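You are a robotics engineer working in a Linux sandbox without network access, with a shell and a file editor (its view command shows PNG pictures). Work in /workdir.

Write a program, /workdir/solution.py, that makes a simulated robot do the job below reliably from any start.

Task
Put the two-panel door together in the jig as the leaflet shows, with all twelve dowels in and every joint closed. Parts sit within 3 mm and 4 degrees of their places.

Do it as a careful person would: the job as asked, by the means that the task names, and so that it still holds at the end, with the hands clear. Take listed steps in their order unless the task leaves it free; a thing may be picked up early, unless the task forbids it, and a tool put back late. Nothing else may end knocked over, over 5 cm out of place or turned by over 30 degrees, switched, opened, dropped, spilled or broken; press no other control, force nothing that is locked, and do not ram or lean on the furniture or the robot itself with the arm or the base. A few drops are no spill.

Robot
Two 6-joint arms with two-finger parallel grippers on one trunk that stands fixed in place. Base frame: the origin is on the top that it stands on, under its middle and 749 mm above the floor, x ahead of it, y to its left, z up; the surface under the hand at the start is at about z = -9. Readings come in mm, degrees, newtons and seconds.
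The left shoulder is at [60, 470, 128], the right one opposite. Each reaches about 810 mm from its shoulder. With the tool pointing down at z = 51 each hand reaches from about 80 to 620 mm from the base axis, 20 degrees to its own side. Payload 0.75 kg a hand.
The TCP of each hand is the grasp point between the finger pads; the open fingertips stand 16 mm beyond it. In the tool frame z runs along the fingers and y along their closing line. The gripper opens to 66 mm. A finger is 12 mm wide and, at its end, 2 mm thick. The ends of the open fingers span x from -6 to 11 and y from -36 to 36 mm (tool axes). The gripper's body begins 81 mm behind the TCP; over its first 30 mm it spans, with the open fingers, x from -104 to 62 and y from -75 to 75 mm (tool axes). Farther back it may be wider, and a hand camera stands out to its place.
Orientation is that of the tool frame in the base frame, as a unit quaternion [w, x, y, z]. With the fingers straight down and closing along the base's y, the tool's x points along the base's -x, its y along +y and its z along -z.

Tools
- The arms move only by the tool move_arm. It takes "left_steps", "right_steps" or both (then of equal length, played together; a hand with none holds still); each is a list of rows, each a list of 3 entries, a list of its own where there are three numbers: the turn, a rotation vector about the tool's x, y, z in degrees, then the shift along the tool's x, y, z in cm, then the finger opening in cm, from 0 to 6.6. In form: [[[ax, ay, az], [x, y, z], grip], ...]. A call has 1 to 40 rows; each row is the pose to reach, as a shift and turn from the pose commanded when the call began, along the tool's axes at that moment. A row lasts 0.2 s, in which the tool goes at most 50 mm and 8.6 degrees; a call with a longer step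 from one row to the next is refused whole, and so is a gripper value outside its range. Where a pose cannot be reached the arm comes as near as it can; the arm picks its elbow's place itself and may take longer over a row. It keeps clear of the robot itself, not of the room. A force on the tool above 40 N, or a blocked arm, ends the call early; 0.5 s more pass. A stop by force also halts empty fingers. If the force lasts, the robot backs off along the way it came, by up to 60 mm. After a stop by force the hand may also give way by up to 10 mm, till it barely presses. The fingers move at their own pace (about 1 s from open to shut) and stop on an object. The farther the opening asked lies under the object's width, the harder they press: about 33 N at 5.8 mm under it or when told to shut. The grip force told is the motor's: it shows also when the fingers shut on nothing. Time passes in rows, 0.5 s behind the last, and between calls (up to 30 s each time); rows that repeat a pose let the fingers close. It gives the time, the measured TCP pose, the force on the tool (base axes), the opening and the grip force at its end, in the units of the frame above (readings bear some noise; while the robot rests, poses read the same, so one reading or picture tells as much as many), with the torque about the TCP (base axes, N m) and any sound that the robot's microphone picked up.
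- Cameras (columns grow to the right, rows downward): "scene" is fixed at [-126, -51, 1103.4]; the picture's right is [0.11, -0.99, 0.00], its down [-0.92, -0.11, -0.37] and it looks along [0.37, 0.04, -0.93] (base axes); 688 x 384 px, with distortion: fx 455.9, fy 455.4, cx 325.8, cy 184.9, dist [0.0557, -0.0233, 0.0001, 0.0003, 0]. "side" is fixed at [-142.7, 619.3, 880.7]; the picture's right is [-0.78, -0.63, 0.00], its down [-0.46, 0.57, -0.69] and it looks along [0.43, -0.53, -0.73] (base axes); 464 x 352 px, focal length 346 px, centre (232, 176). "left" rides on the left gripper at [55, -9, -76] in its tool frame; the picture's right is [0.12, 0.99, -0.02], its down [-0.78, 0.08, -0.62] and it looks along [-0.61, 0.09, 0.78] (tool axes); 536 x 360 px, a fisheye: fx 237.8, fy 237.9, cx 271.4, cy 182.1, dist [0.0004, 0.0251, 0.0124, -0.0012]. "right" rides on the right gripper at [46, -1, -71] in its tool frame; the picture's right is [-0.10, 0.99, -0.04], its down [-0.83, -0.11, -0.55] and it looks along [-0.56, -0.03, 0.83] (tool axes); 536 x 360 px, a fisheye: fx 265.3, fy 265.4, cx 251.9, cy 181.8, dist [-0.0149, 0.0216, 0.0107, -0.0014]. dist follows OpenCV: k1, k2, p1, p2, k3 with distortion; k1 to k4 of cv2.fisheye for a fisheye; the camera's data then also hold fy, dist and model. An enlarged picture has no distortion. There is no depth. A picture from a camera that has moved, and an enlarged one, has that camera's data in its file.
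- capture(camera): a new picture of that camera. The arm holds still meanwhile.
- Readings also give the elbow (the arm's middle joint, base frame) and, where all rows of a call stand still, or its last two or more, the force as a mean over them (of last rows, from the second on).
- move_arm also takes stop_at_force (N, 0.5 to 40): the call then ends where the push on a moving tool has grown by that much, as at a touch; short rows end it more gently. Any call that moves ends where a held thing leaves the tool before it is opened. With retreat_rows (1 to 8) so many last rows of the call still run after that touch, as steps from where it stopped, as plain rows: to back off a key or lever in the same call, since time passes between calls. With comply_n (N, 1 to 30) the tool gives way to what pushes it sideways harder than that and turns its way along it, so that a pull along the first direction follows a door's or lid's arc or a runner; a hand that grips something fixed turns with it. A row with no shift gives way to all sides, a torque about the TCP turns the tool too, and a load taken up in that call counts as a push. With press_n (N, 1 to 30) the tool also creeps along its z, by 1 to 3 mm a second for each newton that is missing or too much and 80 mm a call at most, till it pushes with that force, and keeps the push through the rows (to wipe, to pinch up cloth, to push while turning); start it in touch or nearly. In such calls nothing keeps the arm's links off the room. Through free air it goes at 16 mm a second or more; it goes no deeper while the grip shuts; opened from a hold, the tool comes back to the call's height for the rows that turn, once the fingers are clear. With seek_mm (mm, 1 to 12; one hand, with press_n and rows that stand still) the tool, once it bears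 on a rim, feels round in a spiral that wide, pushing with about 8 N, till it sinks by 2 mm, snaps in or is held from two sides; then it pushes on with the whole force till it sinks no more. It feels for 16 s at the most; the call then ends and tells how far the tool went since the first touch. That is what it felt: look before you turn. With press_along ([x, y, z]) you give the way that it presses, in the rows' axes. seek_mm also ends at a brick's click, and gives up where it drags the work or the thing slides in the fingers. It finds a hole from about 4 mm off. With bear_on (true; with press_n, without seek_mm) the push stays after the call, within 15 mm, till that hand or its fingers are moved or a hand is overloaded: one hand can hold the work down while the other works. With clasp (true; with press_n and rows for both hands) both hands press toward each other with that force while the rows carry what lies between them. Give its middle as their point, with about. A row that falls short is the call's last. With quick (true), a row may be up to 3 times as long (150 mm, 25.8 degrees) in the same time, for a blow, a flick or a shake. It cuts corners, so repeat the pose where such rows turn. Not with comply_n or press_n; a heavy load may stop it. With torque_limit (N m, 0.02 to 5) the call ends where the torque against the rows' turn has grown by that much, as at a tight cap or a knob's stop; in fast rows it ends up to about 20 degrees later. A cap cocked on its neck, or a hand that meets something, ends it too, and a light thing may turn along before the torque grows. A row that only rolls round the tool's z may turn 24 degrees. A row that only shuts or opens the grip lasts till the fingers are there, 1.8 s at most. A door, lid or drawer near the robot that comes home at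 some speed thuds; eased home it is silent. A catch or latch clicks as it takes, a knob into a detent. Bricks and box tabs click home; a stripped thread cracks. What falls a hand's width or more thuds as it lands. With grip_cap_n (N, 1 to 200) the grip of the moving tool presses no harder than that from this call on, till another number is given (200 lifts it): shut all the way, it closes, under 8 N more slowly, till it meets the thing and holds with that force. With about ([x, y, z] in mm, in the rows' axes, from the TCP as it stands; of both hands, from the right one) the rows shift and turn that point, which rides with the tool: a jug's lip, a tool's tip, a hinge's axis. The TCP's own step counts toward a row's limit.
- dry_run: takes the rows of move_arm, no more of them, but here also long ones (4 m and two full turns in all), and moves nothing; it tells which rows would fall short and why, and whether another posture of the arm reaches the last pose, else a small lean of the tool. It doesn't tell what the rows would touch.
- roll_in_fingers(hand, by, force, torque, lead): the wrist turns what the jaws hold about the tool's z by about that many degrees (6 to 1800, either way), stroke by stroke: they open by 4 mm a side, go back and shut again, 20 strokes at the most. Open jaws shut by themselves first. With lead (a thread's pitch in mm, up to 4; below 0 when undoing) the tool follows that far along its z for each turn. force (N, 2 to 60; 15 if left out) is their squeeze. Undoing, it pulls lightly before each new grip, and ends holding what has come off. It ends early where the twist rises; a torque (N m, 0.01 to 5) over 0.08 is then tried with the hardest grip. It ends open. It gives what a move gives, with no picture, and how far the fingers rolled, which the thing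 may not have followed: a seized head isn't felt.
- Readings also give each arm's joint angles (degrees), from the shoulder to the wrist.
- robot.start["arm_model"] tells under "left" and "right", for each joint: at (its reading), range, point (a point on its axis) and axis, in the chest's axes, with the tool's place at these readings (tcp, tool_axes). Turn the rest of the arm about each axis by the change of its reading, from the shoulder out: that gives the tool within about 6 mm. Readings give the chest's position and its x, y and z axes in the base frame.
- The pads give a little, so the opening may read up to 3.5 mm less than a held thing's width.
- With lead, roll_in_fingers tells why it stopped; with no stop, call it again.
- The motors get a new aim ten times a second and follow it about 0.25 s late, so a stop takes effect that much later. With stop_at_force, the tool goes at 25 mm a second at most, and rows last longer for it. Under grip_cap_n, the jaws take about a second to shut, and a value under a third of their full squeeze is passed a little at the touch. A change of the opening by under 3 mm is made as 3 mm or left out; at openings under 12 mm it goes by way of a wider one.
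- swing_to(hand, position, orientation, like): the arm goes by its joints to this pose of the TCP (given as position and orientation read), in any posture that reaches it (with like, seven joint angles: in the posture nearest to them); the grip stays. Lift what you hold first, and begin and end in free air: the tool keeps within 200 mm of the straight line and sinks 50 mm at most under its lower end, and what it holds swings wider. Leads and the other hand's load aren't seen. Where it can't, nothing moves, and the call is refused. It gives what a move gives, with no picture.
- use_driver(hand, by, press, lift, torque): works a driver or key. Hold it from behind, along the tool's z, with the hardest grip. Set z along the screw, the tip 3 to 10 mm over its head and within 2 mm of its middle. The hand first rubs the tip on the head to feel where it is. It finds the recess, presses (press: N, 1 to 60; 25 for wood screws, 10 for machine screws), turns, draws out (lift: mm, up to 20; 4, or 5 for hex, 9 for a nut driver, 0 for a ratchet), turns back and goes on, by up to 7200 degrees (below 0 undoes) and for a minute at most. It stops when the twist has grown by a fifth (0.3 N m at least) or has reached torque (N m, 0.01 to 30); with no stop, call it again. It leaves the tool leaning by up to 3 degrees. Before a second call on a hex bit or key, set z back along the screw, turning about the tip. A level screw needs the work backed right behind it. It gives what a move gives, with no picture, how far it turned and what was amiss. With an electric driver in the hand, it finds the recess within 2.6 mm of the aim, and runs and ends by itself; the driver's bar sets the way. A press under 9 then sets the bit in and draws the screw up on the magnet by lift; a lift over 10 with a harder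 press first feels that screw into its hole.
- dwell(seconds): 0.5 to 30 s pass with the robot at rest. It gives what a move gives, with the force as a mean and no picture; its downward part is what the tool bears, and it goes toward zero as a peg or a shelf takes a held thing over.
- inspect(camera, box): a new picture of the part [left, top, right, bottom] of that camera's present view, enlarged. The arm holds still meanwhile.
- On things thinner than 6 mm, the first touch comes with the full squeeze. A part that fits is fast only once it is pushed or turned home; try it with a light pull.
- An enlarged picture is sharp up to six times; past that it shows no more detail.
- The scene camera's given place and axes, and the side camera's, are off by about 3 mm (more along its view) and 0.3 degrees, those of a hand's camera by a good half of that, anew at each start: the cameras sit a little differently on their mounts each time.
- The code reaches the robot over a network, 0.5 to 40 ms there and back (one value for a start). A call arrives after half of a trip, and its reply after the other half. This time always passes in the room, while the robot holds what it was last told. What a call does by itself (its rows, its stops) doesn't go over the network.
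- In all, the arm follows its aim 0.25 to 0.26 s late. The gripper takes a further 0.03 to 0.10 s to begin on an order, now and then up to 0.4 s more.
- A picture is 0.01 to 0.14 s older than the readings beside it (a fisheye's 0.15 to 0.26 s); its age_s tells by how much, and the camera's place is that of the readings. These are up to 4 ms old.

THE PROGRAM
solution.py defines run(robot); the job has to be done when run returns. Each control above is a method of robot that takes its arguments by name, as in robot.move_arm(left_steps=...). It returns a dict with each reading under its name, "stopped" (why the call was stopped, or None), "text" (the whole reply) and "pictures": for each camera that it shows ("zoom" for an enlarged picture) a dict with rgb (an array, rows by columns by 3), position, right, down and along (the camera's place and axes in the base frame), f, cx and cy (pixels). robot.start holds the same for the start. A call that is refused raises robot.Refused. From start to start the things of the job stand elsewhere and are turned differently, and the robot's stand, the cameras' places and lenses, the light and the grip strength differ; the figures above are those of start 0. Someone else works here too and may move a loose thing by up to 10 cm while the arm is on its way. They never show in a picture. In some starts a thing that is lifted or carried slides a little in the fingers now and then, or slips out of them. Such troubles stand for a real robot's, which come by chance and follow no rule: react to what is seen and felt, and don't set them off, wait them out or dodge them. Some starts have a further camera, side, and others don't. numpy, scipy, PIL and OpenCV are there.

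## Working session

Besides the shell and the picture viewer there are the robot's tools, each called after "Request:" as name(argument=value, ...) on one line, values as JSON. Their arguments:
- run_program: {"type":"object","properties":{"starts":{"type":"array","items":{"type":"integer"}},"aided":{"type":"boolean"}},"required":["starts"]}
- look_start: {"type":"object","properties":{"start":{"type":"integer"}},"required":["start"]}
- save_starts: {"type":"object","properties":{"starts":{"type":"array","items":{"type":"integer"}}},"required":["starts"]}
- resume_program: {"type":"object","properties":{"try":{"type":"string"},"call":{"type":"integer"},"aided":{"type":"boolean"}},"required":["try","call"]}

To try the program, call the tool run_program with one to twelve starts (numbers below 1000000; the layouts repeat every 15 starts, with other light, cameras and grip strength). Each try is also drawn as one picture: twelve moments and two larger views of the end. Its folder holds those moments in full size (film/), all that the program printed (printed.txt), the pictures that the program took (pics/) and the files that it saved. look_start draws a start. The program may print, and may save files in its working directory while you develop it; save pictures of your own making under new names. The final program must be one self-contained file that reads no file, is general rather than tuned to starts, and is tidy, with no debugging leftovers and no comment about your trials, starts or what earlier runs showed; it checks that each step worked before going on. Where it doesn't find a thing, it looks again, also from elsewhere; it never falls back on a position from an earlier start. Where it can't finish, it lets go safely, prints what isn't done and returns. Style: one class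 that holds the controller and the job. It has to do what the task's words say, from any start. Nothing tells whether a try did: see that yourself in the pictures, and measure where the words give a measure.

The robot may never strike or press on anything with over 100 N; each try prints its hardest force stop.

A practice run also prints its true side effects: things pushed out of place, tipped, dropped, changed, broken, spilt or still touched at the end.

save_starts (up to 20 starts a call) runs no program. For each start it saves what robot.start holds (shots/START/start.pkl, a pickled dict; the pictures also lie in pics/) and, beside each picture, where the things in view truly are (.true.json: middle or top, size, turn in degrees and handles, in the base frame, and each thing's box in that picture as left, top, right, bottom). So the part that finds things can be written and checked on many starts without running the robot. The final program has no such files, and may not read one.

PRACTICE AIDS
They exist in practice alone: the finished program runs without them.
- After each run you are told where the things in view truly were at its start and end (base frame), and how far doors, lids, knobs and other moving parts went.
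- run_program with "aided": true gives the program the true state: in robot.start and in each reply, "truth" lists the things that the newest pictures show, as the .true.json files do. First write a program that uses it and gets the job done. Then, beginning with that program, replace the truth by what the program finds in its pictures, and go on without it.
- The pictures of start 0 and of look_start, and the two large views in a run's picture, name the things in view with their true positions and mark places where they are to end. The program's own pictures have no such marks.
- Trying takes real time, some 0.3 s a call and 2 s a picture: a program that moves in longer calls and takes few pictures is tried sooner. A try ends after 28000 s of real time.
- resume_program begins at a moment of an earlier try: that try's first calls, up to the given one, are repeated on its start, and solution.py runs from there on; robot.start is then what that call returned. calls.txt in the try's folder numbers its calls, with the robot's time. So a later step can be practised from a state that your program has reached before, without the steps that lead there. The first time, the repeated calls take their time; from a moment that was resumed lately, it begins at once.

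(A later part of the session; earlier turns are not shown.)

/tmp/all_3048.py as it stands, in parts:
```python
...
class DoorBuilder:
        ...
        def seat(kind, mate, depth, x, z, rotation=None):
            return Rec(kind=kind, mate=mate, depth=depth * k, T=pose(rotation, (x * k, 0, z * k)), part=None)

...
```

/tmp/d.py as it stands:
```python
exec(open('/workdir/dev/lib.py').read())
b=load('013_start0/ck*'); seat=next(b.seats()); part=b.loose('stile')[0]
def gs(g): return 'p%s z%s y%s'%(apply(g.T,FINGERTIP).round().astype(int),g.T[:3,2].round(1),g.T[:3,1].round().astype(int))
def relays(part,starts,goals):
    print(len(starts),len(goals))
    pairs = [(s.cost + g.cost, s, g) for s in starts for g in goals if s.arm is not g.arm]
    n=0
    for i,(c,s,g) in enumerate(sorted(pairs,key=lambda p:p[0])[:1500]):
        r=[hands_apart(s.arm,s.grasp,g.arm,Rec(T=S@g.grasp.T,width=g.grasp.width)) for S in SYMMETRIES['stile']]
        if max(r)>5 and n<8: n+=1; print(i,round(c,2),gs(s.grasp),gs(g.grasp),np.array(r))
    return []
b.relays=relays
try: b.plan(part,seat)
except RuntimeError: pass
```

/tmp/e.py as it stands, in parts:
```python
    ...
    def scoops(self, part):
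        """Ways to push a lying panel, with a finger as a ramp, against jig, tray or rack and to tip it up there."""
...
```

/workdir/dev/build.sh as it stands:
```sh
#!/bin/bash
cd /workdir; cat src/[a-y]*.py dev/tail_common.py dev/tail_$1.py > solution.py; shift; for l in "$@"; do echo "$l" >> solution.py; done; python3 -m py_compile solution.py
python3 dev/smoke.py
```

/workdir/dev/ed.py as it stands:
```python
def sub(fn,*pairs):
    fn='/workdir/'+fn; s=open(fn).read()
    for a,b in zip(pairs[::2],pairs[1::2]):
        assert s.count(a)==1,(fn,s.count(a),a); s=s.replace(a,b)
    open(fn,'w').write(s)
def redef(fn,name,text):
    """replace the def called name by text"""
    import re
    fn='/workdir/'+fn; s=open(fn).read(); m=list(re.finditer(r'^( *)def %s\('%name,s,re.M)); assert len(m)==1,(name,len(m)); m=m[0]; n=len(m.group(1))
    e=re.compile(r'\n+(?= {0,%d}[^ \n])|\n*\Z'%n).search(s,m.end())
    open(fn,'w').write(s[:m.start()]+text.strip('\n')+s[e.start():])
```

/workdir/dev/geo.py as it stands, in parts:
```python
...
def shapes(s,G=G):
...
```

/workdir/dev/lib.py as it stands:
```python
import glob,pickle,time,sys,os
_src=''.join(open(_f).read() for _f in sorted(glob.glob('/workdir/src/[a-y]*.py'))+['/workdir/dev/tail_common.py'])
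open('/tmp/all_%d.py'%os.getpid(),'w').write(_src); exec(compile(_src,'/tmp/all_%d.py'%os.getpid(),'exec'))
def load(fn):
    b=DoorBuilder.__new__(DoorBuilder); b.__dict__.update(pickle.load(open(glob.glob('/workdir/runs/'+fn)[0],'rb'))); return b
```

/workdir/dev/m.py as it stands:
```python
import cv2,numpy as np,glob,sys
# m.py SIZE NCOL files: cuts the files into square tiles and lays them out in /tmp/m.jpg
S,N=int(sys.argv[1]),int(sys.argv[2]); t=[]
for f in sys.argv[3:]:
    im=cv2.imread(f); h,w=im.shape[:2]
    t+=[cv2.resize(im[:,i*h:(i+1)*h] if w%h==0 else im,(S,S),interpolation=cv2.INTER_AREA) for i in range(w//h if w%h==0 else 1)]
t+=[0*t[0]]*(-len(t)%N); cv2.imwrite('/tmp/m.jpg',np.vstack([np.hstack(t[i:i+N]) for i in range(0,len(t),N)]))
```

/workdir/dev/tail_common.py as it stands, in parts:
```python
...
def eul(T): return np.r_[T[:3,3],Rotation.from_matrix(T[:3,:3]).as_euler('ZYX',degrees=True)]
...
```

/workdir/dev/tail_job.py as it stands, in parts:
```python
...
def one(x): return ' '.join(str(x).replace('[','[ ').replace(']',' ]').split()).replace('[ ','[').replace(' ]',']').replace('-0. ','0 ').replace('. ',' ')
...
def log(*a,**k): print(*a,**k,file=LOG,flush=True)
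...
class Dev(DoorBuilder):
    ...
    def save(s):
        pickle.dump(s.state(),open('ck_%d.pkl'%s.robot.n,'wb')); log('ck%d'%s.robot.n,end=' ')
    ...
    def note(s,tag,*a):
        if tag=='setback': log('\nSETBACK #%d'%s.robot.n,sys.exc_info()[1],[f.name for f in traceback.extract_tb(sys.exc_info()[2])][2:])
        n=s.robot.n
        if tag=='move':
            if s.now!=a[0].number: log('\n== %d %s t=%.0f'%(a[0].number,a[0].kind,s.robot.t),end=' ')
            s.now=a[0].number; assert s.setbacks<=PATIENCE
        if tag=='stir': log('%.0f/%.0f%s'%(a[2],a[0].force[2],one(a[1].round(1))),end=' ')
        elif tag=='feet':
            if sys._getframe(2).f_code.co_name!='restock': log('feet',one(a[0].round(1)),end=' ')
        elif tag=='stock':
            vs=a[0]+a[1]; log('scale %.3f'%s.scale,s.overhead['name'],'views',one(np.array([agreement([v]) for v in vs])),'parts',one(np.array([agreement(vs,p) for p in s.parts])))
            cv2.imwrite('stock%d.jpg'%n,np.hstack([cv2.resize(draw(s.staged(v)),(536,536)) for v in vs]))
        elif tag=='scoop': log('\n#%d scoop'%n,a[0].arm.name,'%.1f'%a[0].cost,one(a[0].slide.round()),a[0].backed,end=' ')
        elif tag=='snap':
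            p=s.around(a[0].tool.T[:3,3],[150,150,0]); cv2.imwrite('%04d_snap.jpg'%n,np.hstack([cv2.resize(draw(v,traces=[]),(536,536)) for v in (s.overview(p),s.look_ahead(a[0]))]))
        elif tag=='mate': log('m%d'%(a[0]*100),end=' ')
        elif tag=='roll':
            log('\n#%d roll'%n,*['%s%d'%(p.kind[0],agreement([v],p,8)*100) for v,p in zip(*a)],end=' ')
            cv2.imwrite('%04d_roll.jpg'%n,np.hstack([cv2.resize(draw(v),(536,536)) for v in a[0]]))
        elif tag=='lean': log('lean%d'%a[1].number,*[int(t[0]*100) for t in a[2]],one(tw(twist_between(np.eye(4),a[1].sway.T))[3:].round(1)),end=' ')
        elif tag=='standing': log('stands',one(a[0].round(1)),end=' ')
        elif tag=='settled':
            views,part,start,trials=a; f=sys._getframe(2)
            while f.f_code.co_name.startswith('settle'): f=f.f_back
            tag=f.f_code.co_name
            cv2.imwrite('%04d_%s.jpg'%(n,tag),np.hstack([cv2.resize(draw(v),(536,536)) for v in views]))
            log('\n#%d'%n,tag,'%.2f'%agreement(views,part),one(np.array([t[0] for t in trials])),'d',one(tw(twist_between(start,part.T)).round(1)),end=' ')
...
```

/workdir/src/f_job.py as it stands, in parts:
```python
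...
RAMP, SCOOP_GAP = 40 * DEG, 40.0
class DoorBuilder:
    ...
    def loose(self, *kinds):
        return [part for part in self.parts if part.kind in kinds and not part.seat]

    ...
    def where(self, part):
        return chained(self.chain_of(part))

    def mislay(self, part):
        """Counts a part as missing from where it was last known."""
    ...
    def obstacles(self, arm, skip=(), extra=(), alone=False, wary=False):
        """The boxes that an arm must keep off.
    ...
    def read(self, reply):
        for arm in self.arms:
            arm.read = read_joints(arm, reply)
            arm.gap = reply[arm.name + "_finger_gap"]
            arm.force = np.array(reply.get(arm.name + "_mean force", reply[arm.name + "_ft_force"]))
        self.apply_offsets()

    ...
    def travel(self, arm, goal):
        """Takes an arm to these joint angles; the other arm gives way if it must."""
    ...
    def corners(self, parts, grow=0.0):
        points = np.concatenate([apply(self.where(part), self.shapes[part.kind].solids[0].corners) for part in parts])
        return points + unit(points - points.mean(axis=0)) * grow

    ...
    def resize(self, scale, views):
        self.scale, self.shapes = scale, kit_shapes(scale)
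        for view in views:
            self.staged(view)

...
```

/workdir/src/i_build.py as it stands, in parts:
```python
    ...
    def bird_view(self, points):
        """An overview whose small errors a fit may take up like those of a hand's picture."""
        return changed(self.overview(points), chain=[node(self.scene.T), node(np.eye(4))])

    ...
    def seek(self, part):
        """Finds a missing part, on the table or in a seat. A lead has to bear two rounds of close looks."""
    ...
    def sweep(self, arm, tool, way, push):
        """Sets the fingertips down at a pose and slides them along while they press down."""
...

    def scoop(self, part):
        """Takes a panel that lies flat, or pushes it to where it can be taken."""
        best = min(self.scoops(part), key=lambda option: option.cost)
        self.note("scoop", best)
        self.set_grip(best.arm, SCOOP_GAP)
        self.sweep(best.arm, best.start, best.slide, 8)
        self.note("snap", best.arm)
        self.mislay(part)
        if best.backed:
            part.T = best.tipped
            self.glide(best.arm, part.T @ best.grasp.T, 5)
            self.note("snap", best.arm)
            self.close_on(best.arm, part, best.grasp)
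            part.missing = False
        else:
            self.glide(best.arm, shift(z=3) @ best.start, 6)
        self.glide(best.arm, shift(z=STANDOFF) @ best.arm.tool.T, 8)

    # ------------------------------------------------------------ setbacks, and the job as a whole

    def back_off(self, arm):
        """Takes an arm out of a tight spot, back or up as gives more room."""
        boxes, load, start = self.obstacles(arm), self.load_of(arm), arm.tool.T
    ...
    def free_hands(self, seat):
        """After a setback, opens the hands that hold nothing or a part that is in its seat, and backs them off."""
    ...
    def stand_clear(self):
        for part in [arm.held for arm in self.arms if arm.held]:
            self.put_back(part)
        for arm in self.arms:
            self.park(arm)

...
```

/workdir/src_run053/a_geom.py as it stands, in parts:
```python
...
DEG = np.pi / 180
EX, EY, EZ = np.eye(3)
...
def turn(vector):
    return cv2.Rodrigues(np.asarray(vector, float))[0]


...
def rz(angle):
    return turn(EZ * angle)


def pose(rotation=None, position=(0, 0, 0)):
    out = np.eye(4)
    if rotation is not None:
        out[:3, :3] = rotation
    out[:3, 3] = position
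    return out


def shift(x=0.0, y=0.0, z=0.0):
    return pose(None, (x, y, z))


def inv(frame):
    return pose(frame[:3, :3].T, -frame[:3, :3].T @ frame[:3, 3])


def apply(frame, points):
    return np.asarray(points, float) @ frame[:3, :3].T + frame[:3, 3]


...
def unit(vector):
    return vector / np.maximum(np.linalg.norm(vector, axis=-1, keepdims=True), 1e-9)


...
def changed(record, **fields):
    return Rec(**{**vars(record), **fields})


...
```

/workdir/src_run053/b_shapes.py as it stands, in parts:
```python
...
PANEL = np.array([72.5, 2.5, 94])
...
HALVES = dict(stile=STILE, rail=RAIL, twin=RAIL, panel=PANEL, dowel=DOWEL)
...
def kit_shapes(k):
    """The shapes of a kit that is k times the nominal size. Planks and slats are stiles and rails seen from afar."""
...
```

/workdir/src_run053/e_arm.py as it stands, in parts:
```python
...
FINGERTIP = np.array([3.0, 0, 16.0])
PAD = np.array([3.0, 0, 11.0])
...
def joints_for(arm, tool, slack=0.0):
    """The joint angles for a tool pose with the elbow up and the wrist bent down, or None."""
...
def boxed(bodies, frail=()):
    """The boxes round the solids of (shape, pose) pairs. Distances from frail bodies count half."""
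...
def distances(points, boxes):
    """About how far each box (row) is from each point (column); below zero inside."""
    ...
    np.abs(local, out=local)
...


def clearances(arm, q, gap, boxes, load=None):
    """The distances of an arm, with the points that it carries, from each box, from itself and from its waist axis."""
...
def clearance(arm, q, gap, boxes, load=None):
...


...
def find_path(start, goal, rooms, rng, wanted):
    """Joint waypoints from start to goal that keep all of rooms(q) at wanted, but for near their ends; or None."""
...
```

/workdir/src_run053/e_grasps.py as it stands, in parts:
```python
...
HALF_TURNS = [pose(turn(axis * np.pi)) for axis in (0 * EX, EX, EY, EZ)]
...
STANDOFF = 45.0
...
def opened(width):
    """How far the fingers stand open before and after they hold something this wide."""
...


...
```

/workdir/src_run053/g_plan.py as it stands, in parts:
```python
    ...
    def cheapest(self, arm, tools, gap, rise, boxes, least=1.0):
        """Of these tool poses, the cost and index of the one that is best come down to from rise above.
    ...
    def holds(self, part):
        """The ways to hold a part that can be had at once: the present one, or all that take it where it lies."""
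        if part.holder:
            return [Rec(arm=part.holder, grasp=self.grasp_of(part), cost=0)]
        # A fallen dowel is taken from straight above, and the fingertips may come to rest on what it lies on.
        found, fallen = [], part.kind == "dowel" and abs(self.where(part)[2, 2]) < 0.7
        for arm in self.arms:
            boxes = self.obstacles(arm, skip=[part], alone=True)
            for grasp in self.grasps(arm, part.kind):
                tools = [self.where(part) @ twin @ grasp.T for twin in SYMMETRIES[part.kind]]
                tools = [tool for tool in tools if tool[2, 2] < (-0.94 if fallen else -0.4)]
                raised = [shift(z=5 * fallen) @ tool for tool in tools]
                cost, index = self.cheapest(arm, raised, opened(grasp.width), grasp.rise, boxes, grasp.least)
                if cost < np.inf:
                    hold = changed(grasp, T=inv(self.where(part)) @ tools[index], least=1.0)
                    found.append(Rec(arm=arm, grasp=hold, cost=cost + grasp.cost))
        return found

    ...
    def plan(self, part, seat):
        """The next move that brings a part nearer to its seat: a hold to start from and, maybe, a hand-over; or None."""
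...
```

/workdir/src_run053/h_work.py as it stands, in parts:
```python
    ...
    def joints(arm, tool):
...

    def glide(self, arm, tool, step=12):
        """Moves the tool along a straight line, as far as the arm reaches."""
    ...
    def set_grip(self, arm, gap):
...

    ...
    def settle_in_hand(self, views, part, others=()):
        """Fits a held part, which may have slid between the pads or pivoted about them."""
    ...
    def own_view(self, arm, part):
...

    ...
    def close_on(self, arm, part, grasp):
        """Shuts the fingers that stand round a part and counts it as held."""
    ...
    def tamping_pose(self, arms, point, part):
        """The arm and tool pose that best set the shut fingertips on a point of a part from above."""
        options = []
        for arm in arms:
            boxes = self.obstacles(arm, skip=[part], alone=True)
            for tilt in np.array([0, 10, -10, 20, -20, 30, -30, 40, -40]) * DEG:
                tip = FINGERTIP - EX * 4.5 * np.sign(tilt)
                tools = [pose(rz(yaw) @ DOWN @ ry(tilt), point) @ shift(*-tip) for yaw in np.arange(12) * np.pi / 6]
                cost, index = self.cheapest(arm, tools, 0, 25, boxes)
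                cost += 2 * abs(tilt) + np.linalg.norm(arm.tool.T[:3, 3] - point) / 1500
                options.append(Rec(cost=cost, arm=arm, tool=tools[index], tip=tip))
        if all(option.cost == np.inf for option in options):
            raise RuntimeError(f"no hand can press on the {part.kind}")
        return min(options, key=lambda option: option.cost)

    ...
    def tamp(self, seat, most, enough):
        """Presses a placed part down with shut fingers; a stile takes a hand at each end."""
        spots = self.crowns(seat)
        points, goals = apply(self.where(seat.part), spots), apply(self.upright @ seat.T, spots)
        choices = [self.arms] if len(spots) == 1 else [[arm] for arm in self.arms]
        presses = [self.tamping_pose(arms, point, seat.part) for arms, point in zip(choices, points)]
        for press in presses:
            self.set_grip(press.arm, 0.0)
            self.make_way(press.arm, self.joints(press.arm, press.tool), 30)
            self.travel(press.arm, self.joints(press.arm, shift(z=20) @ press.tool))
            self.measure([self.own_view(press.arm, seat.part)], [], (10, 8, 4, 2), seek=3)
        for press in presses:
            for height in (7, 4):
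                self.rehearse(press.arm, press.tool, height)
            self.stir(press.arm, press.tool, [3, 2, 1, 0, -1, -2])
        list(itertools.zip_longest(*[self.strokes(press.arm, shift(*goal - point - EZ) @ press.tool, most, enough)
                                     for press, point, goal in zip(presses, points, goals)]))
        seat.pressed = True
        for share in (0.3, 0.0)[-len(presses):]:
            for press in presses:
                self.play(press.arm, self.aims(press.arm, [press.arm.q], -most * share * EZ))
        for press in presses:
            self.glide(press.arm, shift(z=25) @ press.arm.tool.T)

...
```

```bash
cd /workdir && cat > /tmp/a.py <<'EOF'
exec(open('/workdir/dev/lib.py').read())
for fn in ('054_start161/ck_89.pkl','054_start162/ck_100.pkl','054_start163/ck_98.pkl','054_start166/ck_125.pkl'):
    b=load(fn); b.shapes=kit_shapes(b.scale)
    part=[p for p in b.parts if p.strayed and abs(p.T[2,1])>.5][0]
    print(fn,eul(part.T).round())
    for o in b.scoops(part):
        boxes=b.obstacles(o.arm,skip=[part],alone=True)
        tools=[shift(*o.slide*s+12*EZ)@o.start for s in (0,.5,1)]+[o.tipped@o.grasp.T]
        qs=[joints_for(o.arm,t) for t in tools]
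        if any(q is not None for q in qs): print('  ',o.arm.name,o.slide.round(),o.start[:3,3].round(),[None if q is None else int(clearance(o.arm,q,SCOOP_GAP,boxes)) for q in qs])
for fn in ('054_start160/ck_45.pkl','054_start164/ck_48.pkl'):
    b=load(fn); b.shapes=kit_shapes(b.scale)
    for part in b.loose('panel'):
        p=b.plan(part,b.steps[10]); arm=p.start.arm; g=p.start.grasp
        q=b.joints(arm,shift(z=g.rise)@part.T@g.T); boxes=b.obstacles(arm,wary=True)
        print(fn,(q/DEG).round(),(arm.q/DEG).round(),clearance(arm,q,opened(g.width),boxes),clearance(arm,arm.q,opened(g.width),boxes),[bool(find_path(arm.q,q,lambda q:clearances(arm,q,opened(g.width),boxes),b.rng,w)) for w in (20,13,8)])
EOF
python3 /tmp/a.py; python3 dev/m.py 640 3 runs/054_start16[12356]/film/11_*.png
```

```text
054_start161/ck_89.pkl [ 305. -176.   28.  162.   -0.   90.]
   left [-16. -51.  -0.] [334. -77.  22.] [None, None, None, 51]
   left [-16. -51.  -0.] [340. -79.  22.] [-3, -3, -1, 59]
   left [ 43. -14.  -0.] [ 227. -154.   22.] [-3, -4, -9, None]
   right [16. 51.  0.] [ 271. -273.   22.] [-3, -7, -6, None]
   right [16. 51.  0.] [ 277. -275.   22.] [-7, -8, -8, -2]
   right [ 43. -14.  -0.] [ 227. -154.   22.] [-3, -4, -9, 47]
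   right [ 43. -14.  -0.] [ 229. -148.   22.] [-3, -4, -9, 47]
   right [-43.  14.   0.] [ 384. -198.   22.] [11, -2, -3, 14]
   right [-43.  14.   0.] [ 382. -204.   22.] [11, -2, -3, -2]
054_start162/ck_100.pkl [ 543. -285.    6.  175.   -7.   93.]
   right [ 4. 52. -0.] [ 531. -386.   17.] [-60, -35, -9, -8]
   right [ 4. 52. -0.] [ 537. -387.   17.] [-62, -36, -11, 8]
   right [44. -4. -0.] [ 462. -281.   17.] [-13, -13, -13, -8]
   right [44. -4. -0.] [ 462. -275.   17.] [-13, -13, -13, -7]
054_start163/ck_98.pkl [ 286. -148.   30.  173.   -0.   90.]
   left [ -7. -56.  -0.] [295. -45.  25.] [3, None, None, 68]
   left [ -7. -56.  -0.] [301. -46.  25.] [3, 3, 3, 78]
   left [45. -5. -0.] [ 205. -141.   25.] [-9, -3, None, None]
   right [ 6. 53.  0.] [ 271. -250.   25.] [-5, -7, -9, None]
   right [ 6. 53.  0.] [ 277. -250.   25.] [-8, -8, -9, -5]
   right [45. -5. -0.] [ 205. -141.   25.] [-3, -3, -1, 46]
   right [45. -5. -0.] [ 205. -135.   25.] [-3, -3, -1, 49]
   right [-45.   5.   0.] [ 367. -155.   25.] [-2, 0, 3, 36]
   right [-45.   5.   0.] [ 367. -160.   25.] [-2, 0, 3, 3]
054_start166/ck_125.pkl [ 430. -282.   24. -177.  -21.   90.]
   right [  3. -50.  -0.] [ 422. -184.   24.] [-7, -6, -5, -8]
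   right [-3. 50.  0.] [ 432. -380.   24.] [-1, -3, -4, None]
   right [-3. 50.  0.] [ 438. -382.   23.] [0, -2, -3, 45]
   right [  3. -50.  -0.] [ 427. -182.   23.] [-8, -5, -7, -8]
   right [32.  2. -0.] [ 357. -289.   25.] [-12, -13, -13, 16]
   right [32.  2. -0.] [ 356. -283.   25.] [-12, -13, -13, 16]
054_start160/ck_45.pkl [  -3.   16.   99.   59.   85. -115.] [  73.   16.   83.  -46.  104. -145.] 3.3912761211395264 31.19049072265625 [True, True, True]
054_start160/ck_45.pkl [ -5.   6. 115.  59.  83.  59.] [  73.   16.   83.  -46.  104. -145.] 3.3805339336395264 31.19049072265625 [True, True, True]
054_start164/ck_48.pkl [ 39.  25.  83. -45. 112. 131.] [  79.    7.  108.  -50.  105. -133.] 3.682089328765869 34.69120788574219 [False, True, False]
054_start164/ck_48.pkl [ 44.  18.  95. -39. 113. 136.] [  79.    7.  108.  -50.  105. -133.] 3.226889133453369 34.69120788574219 [True, False, False]
```

View /tmp/m.jpg

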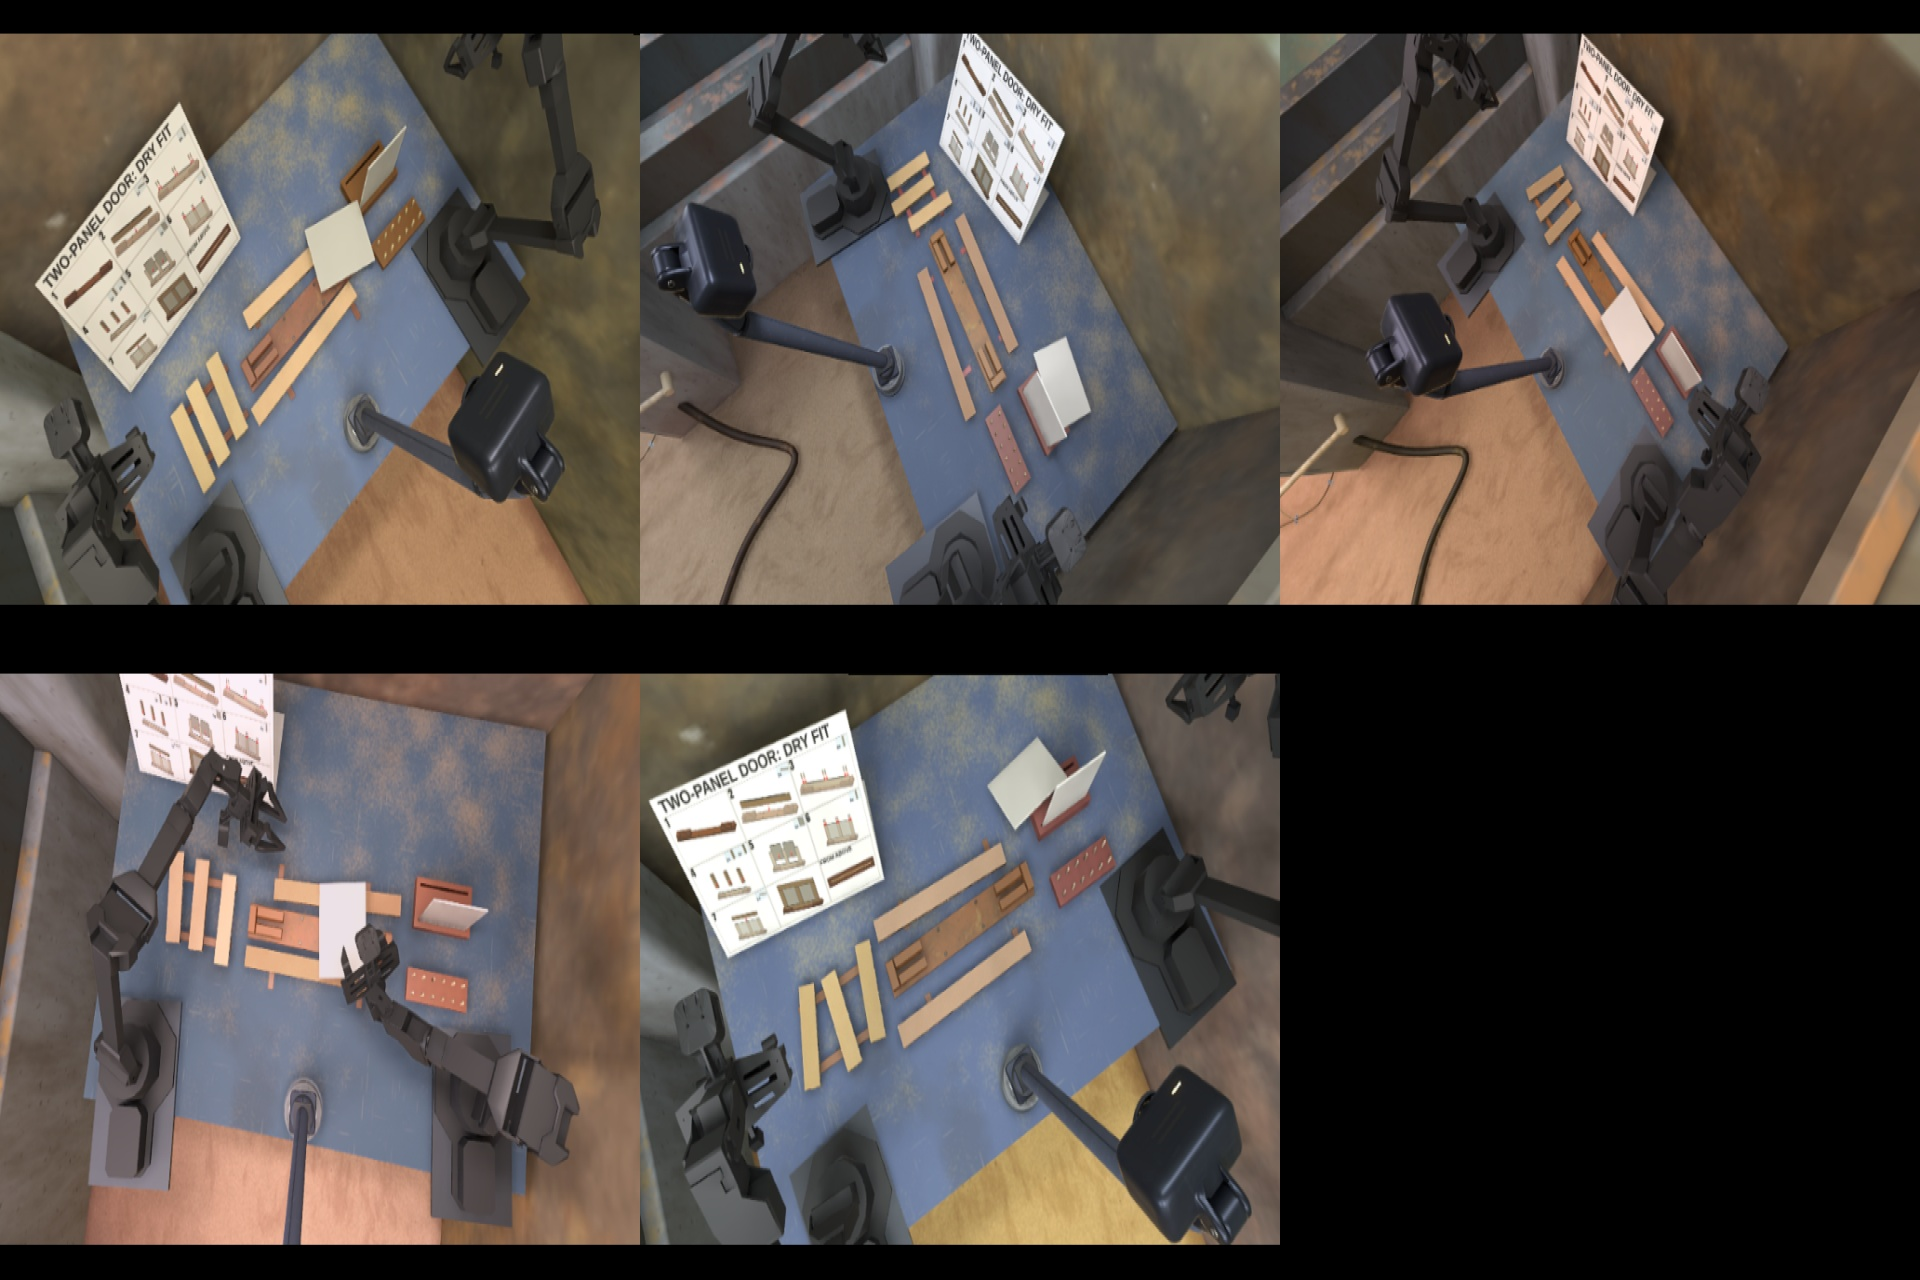

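```bash
cd /workdir && cat > /tmp/e.py <<'EOF'
exec(open('/workdir/dev/ed.py').read())
sub('src/h_work.py','''        if all(option.cost == np.inf for option in options):
            raise RuntimeError(f"no hand can press on the {part.kind}")
''','',
'''        presses = [self.tamping_pose(arms, point, seat.part) for arms, point in zip(choices, points)]
''','''        presses = [self.tamping_pose(arms, point, seat.part) for arms, point in zip(choices, points)]
        if any(press.cost == np.inf for press in presses):
            raise RuntimeError(f"no hand can press on the {seat.kind}")
''')
redef('src/i_build.py','scoops','''
    def drag(self, part):
        """Sets shut fingertips on a fallen part that no hand can take and draws it toward open table."""
        half, boxes = np.diag(HALVES[part.kind] * self.scale), self.obstacles(self.left, skip=[part], alone=True)
        top = max(np.r_[half, -half], key=lambda face: part.T[2, :3] @ unit(face))
        spots = [apply(part.T, top + 0.85 * end) for end in np.r_[half, -half, [0 * EZ]] if not end @ top]

        def gain(move):
            rooms = distances(move[0] + np.outer([0, 0.5, 1], move[1]), boxes)[1:].min(axis=0).clip(max=100)
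            return rooms @ [-2, 1, 1] + self.rng.uniform(0, 20)

        for spot, way in sorted(itertools.product(spots, [rz(k * np.pi / 6) @ EX * 60 for k in range(12)]), key=gain)[:-21:-1]:
            press = self.tamping_pose(self.arms, spot, part)
            if press.cost + self.cheapest(press.arm, [shift(*way) @ press.tool], 0, 25, boxes)[0] < np.inf:
                self.note("drag", spot, way)
                self.set_grip(press.arm, 0.0)
                self.sweep(press.arm, press.tool, way, 4)
                self.note("snap", press.arm)
                self.mislay(part)
                return self.glide(press.arm, shift(z=STANDOFF) @ press.arm.tool.T)
        raise RuntimeError(f"no hand can get at the {part.kind}")

    def scoops(self, part):
        """Ways to push a lying panel, with a finger as a ramp, against jig, tray or rack and to tip it up there."""
        stops, runs = boxed([(self.shapes[stop.kind], stop.T) for stop in self.loose("jig", "tray", "rack")]), np.arange(0, 90, 3)
        grasps = [changed(grasp, T=twin @ grasp.T) for grasp in self.grasps(self.left, "panel") for twin in HALF_TURNS
                  if np.abs(grasp.T[:3, 2]).max() > 0.99 and grasp.rise < 70]
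        boxes = self.obstacles(self.left, skip=[part], alone=True)
        for arm, grasp in itertools.product(self.arms, grasps):
            inward, pad = (part.T @ grasp.T)[:3, 2], apply(part.T @ grasp.T, PAD)
            way, reach = unit(inward * [1, 1, 0]), abs(PANEL @ grasp.T[:3, 2]) * self.scale
            near, far = (pad + inward * ((part.T[:3, 3] - pad) @ inward + side * reach) for side in (-1, 1))
            costs = runs + 3 * distances(far + np.outer(runs, way), stops).min(axis=0).clip(0) * (near[2] < self.table + 14)
            hinge = pose(turn(np.cross(EZ, way) * (RAMP + np.arcsin(inward[2]))), far + way * runs[costs.argmin()])
            tool = hinge @ shift(*-far) @ part.T @ grasp.T
            tip = min((apply(tool, FINGERTIP + side * (SCOOP_GAP / 2 + 2) * EY) for side in (-1, 1)), key=EZ.dot)
            for dip in (30, 20, 13):
                start = shift(*near - tip - 8 * way - min(dip, near[2] - self.table) * EZ) @ tool
                slide, low = way * ((tool - start)[:3, 3] @ way - 20), max(dip + 10 + self.table - near[2], 0)
                poses = [shift(*slide * share + min(low, 10) * EZ) @ start for share in (0, 0.5, 1)] + [tool]
                cost = max(self.cheapest(arm, [frame], SCOOP_GAP, 20, boxes, -2)[0] for frame in poses)
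                yield Rec(cost=cost + grasp.cost + (costs.min() - dip - grasp.rise - near[2]) / 15, arm=arm, grasp=grasp, start=start, slide=slide,
                          tool=tool, backed=costs.min() < 15)
''')
redef('src/i_build.py','scoop','''
    def scoop(self, part):
        """Takes a panel that lies flat, or pushes it to where it can be taken."""
        best = min(self.scoops(part), key=lambda option: option.cost)
        if best.cost == np.inf:
            return self.drag(part)
        self.note("scoop", best)
        self.set_grip(best.arm, SCOOP_GAP)
        self.sweep(best.arm, best.start, best.slide, 8 * (best.start[2, 3] < self.table + 30))
        self.note("snap", best.arm)
        self.mislay(part)
        if best.backed:
            part.T = best.tool @ inv(best.grasp.T)
            self.glide(best.arm, best.tool, 5)
            self.note("snap", best.arm)
            self.close_on(best.arm, part, best.grasp)
            part.missing = False
        else:
            self.glide(best.arm, shift(z=3) @ best.start, 6)
        self.glide(best.arm, shift(z=STANDOFF) @ best.arm.tool.T, 8)
        self.note("snap", best.arm)
''')
sub('dev/tail_job.py','''        elif tag=='mate':''','''        elif tag=='drag': log('\\n#%d drag'%n,one(a[0].round()),one(a[1].round()),end=' ')
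        elif tag=='mate':''')
EOF
python3 /tmp/e.py; cat > /tmp/a.py <<'EOF'
exec(open('/workdir/dev/lib.py').read())
for fn in ('054_start161/ck_89.pkl','054_start162/ck_100.pkl','054_start163/ck_98.pkl','054_start166/ck_125.pkl'):
    b=load(fn); b.shapes=kit_shapes(b.scale)
    part=[p for p in b.parts if p.strayed and abs(p.T[2,1])>.5][0]
    t=time.time(); os_=sorted([o for o in b.scoops(part) if o.cost<np.inf],key=lambda o:o.cost)
    print(fn,eul(part.T).round(),len(os_),'%.1f s'%(time.time()-t))
    for o in os_[:2]: print('  ',o.arm.name,'%.1f'%o.cost,o.slide.round(),(o.start[:3,3]-b.table*EZ).round(),o.backed,o.grasp.rise)
import collections
c=collections.Counter()
for d in glob.glob('/workdir/runs/053_*'):
    seen_=set()
    for f in sorted(glob.glob(d+'/ck_*.pkl')):
        s=pickle.load(open(f,'rb'))
        for a in s['arms']:
            if a.held and a.held.kind=='panel': c[(a.name,a.held.passes,tuple(apply(a.grasp.T,FINGERTIP).round().astype(int).tolist()),int(a.grasp.rise))]+=1
print(c)
EOF
python3 /tmp/a.py
```

```text
054_start161/ck_89.pkl [ 305. -176.   28.  162.   -0.   90.] 13 0.4 s
   right -6.2 [-39.  13.   0.] [ 380. -197.   47.] True 67
   left -6.1 [-15. -47.  -0.] [339. -82.  47.] True 64
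054_start162/ck_100.pkl [ 543. -285.    6.  175.   -7.   93.] 0 0.2 s
054_start163/ck_98.pkl [ 286. -148.   30.  173.   -0.   90.] 34 0.4 s
   left -6.7 [ -6. -49.  -0.] [301. -50.  40.] True 64
   left -6.6 [ -6. -49.  -0.] [325. -53.  40.] True 64
054_start166/ck_125.pkl [ 430. -282.   24. -177.  -21.   90.] 24 0.3 s
   right -8.0 [28.  1. -0.] [ 358. -245.   58.] True 67
   right -7.8 [28.  1. -0.] [ 359. -251.   58.] True 67
Counter({('right', 0, (0, 0, 35), 80): 4, ('left', 1, (-2, 0, -54), 64): 3, ('right', 0, (0, 0, 34), 80): 3, ('left', 1, (-2, 0, -53), 64): 2, ('right', 0, (0, 0, 36), 80): 2, ('left', 1, (-2, 0, -36), 80): 2, ('right', 0, (-1, 0, 35), 80): 2, ('right', 0, (2, 0, 53), 64): 1, ('right', 0, (2, 0, 54), 64): 1, ('left', 1, (23, 0, -39), 80): 1, ('right', 0, (1, 0, 37), 80): 1, ('right', 0, (-1, 0, 37), 80): 1, ('right', 0, (2, 0, 36), 80): 1, ('right', 0, (-2, 0, 54), 64): 1, ('left', 1, (-2, 0, -37), 80): 1, ('right', 0, (1, 0, 36), 80): 1})
```

```bash
cd /workdir && cat > /tmp/e.py <<'EOF'
exec(open('/workdir/dev/ed.py').read())
sub('src/g_plan.py','''                tools = [tool for tool in tools if tool[2, 2] < (-0.94 if fallen else -0.4)]
''','''                tools = [tool for tool in tools if tool[2, 2] < (-0.94 if fallen else -0.4)
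                         and distances([apply(tool, FINGERTIP) + grasp.rise * EZ], own).min() > 8]
''','''        for arm in self.arms:
            boxes = self.obstacles(arm, skip=[part], alone=True)
            for grasp in self.grasps(arm, part.kind):
                tools = [self''','''        own = boxed([(self.shapes[part.kind], self.where(part))])
        for arm in self.arms:
            boxes = self.obstacles(arm, skip=[part], alone=True)
            for grasp in self.grasps(arm, part.kind):
                tools = [self''')
EOF
python3 /tmp/e.py; cat > /tmp/x.py <<'EOF'
def FIX(b):
    part=[p for p in b.parts if p.strayed][0]; seat=b.steps[10]
    def refind(): b.stand_clear(); b.seek(part); b.save()
    def tryscoop():
        for k in range(3):
            try: b.scoop(part)
            except RuntimeError as e: log(e); b.free_hands(seat)
            if part.holder:
                b.setbacks=1
                try: b.settle_in_hand([b.own_view(part.holder,part),b.bird_view(b.corners([part],40))],part)
                except RuntimeError as e: log(e)
                b.setbacks=0; b.save(); return
            refind()
    tryscoop(); arm=part.holder
    c=b.corners([part]); b.travel(arm,b.joints(arm,shift(110-c[:,0].mean(),150-c[:,1].mean(),b.table+25-c[:,2].min())@arm.tool.T))
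    b.glide(arm,shift(z=-20)@arm.tool.T); b.mislay(part); b.set_grip(arm,40.); b.glide(arm,arm.tool.T@shift(z=-90))
    refind(); b.drag(part); refind(); tryscoop()
AFTER=lambda b:1/0
EOF
dev/build.sh job "RESUME=('054_start163',98)" UNTIL=0 "$(cat /tmp/x.py)"
```

```text
smoke ok inspect
```

Request:
resume_program(try="054_start163", call=98, aided=true)

```text
start 163: the program ran to its end; ended at 626 s after 114 calls; force stops 0; side effects: none; picture: runs/055_start163/film.png
truly, at the start (base frame, mm): door stile middle [396.0, -54.0, 8.0], turned -89.0 degrees; door stile middle [225.0, 3.0, 8.0], turned -91.0 degrees; single-grooved rail middle [338.0, 351.0, 13.0], turned -98.0 degrees; twin-grooved rail middle [317.0, 272.0, 13.0], turned -97.0 degrees; single-grooved rail middle [348.0, 423.0, 13.0], turned -107.0 degrees; door panel middle [345.0, -354.0, 98.0], turned -94.0 degrees; door panel middle [408.0, -359.0, 98.0], turned -94.0 degrees; fluted dowel middle [216.0, -271.0, 21.0], turned -94.0 degrees; fluted dowel middle [213.0, -300.0, 21.0], turned -94.0 degrees; fluted dowel middle [211.0, -330.0, 21.0], turned -94.0 degrees; fluted dowel middle [209.0, -359.0, 21.0], turned -94.0 degrees; fluted dowel middle [207.0, -389.0, 21.0], turned -94.0 degrees; fluted dowel middle [205.0, -418.0, 21.0], turned -94.0 degrees; fluted dowel middle [249.0, -273.0, 21.0], turned -94.0 degrees; fluted dowel middle [247.0, -303.0, 21.0], turned -94.0 degrees; fluted dowel middle [245.0, -332.0, 21.0], turned -94.0 degrees
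truly, at the end (base frame, mm): door stile middle [392.0, -54.0, 8.0], turned -90.0 degrees; door stile middle [225.0, 3.0, 8.0], turned -91.0 degrees; single-grooved rail middle [338.0, 351.0, 13.0], turned -98.0 degrees; twin-grooved rail middle [317.0, 272.0, 13.0], turned -97.0 degrees; single-grooved rail middle [348.0, 423.0, 13.0], turned -107.0 degrees; door panel middle [345.0, -354.0, 98.0], turned -94.0 degrees; door panel middle [-27.0, 196.0, 2.0], turned -4.0 degrees; fluted dowel middle [216.0, -271.0, 21.0], turned -94.0 degrees; fluted dowel middle [213.0, -300.0, 21.0], turned -94.0 degrees; fluted dowel middle [211.0, -330.0, 21.0], turned -94.0 degrees; fluted dowel middle [209.0, -359.0, 21.0], turned -94.0 degrees; fluted dowel middle [207.0, -389.0, 21.0], turned -94.0 degrees; fluted dowel middle [249.0, -273.0, 21.0], turned -94.0 degrees; fluted dowel middle [247.0, -303.0, 21.0], turned -94.0 degrees; fluted dowel middle [245.0, -332.0, 21.0], turned -94.0 degrees; fluted dowel middle [243.0, -362.0, 21.0], turned -94.0 degrees
   #195 right hand out of reach, approached as far as the arm can: row 29 (row 29: the arm would meet the robot's body; short by 13.0 mm and 2.0 degrees)
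One look is left out: the right arm was stopped: out of reach.
   #209 right hand out of reach, approached as far as the arm can: row 1 (row 1: the arm would meet the robot's body; short by 15.0 mm and 1.0 degrees)
f"the {arm.name} arm was stopped: {stopped}")
RuntimeError: the right arm was stopped: out of reach

done 0 real 248 cpu 43
```

```bash
cd /workdir && grep -av "^scale\|^$\|^  \|Traceback" runs/055_start163/log.txt | cut -c1-150; python3 - <<'EOF'
import cv2,numpy as np,glob
t=[cv2.resize(cv2.imread(f),(560,280)) for f in sorted(glob.glob('/workdir/runs/055_start163/*_snap.jpg'))]
t+=[t[0]*0]*(-len(t)%3); cv2.imwrite('/tmp/m.jpg',np.vstack([np.hstack(t[i:i+3]) for i in range(0,len(t),3)]))
EOF
```

```text
#98 scoop left -6.7 [-6 -49 -0.] True 0/1[0.6 1.9 -1.2] 
#116 tryscoop 0.58 [0.75 0.75 0.75] d [-6.3 -1 -9.2 -0.7 -2.7 0.2] the panel has shifted in the fingers
ck116 
#125 pale 1 None 0.93 [115 136 -1 -8 0 90.] 
#132 pale 3 None 0.74 [113 136 -1 -8 0 90.] 
#132 seek 0.99 [0.93] d [-1 2 1.6 -0.3 0.2 0.3] 
#139 pale 6 None 0.60 [114 135 0 -8 0 89.] 
#139 seek 0.93 [0.9 0.9 0.9] d [0.1 0.1 0.3 -0.1 0 -0.3] 
FOUND panel [114 134 1 -8 0 90.] None ck139 
#139 drag [174 126 4.] [-52 30 0.] A[0 0 0.] 4/-2[-2.9 2.9 -2.3] A[0 0 0.] 
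#152 pale 1 None 0.92 [47 191 -1 -10 0 90.] 
#159 pale 3 None 0.76 [46 191 0 -10 0 90.] 
#159 seek 0.97 [0.94] d [-0.7 1.4 1.6 -0.3 0.2 0.] 
#165 pale 6 None 0.52 [46 191 -1 -10 0 90.] 
#165 seek 1.00 [0.96] d [-0.1 -0.1 0.3 0.1 0 0.] 
FOUND panel [45 190 1 -10 0 90.] None ck165 
#165 scoop left 55.0 [-41 7 -0.] False 8/10[-5.6 -3.2 0.8] 
#179 pale 1 None 0.86 [9 195 -1 175 0 90.] 
#186 pale 3 None 0.69 [8 194 0 175 -1 90.] 
#186 seek 0.99 [0.97] d [0.4 1 -0.7 0.2 1.6 -0.1] 
#197 pale 6 None 0.68 [8 195 -1 176 0 90.] 
#197 seek 0.94 [0.91 0.86 0.9] d [0.1 -0.1 0.1 0 0.1 0.] 
FOUND panel [8 195 0 177 0 90.] None ck197 
RuntimeError: the right arm was stopped: out of reach
ck209 
```

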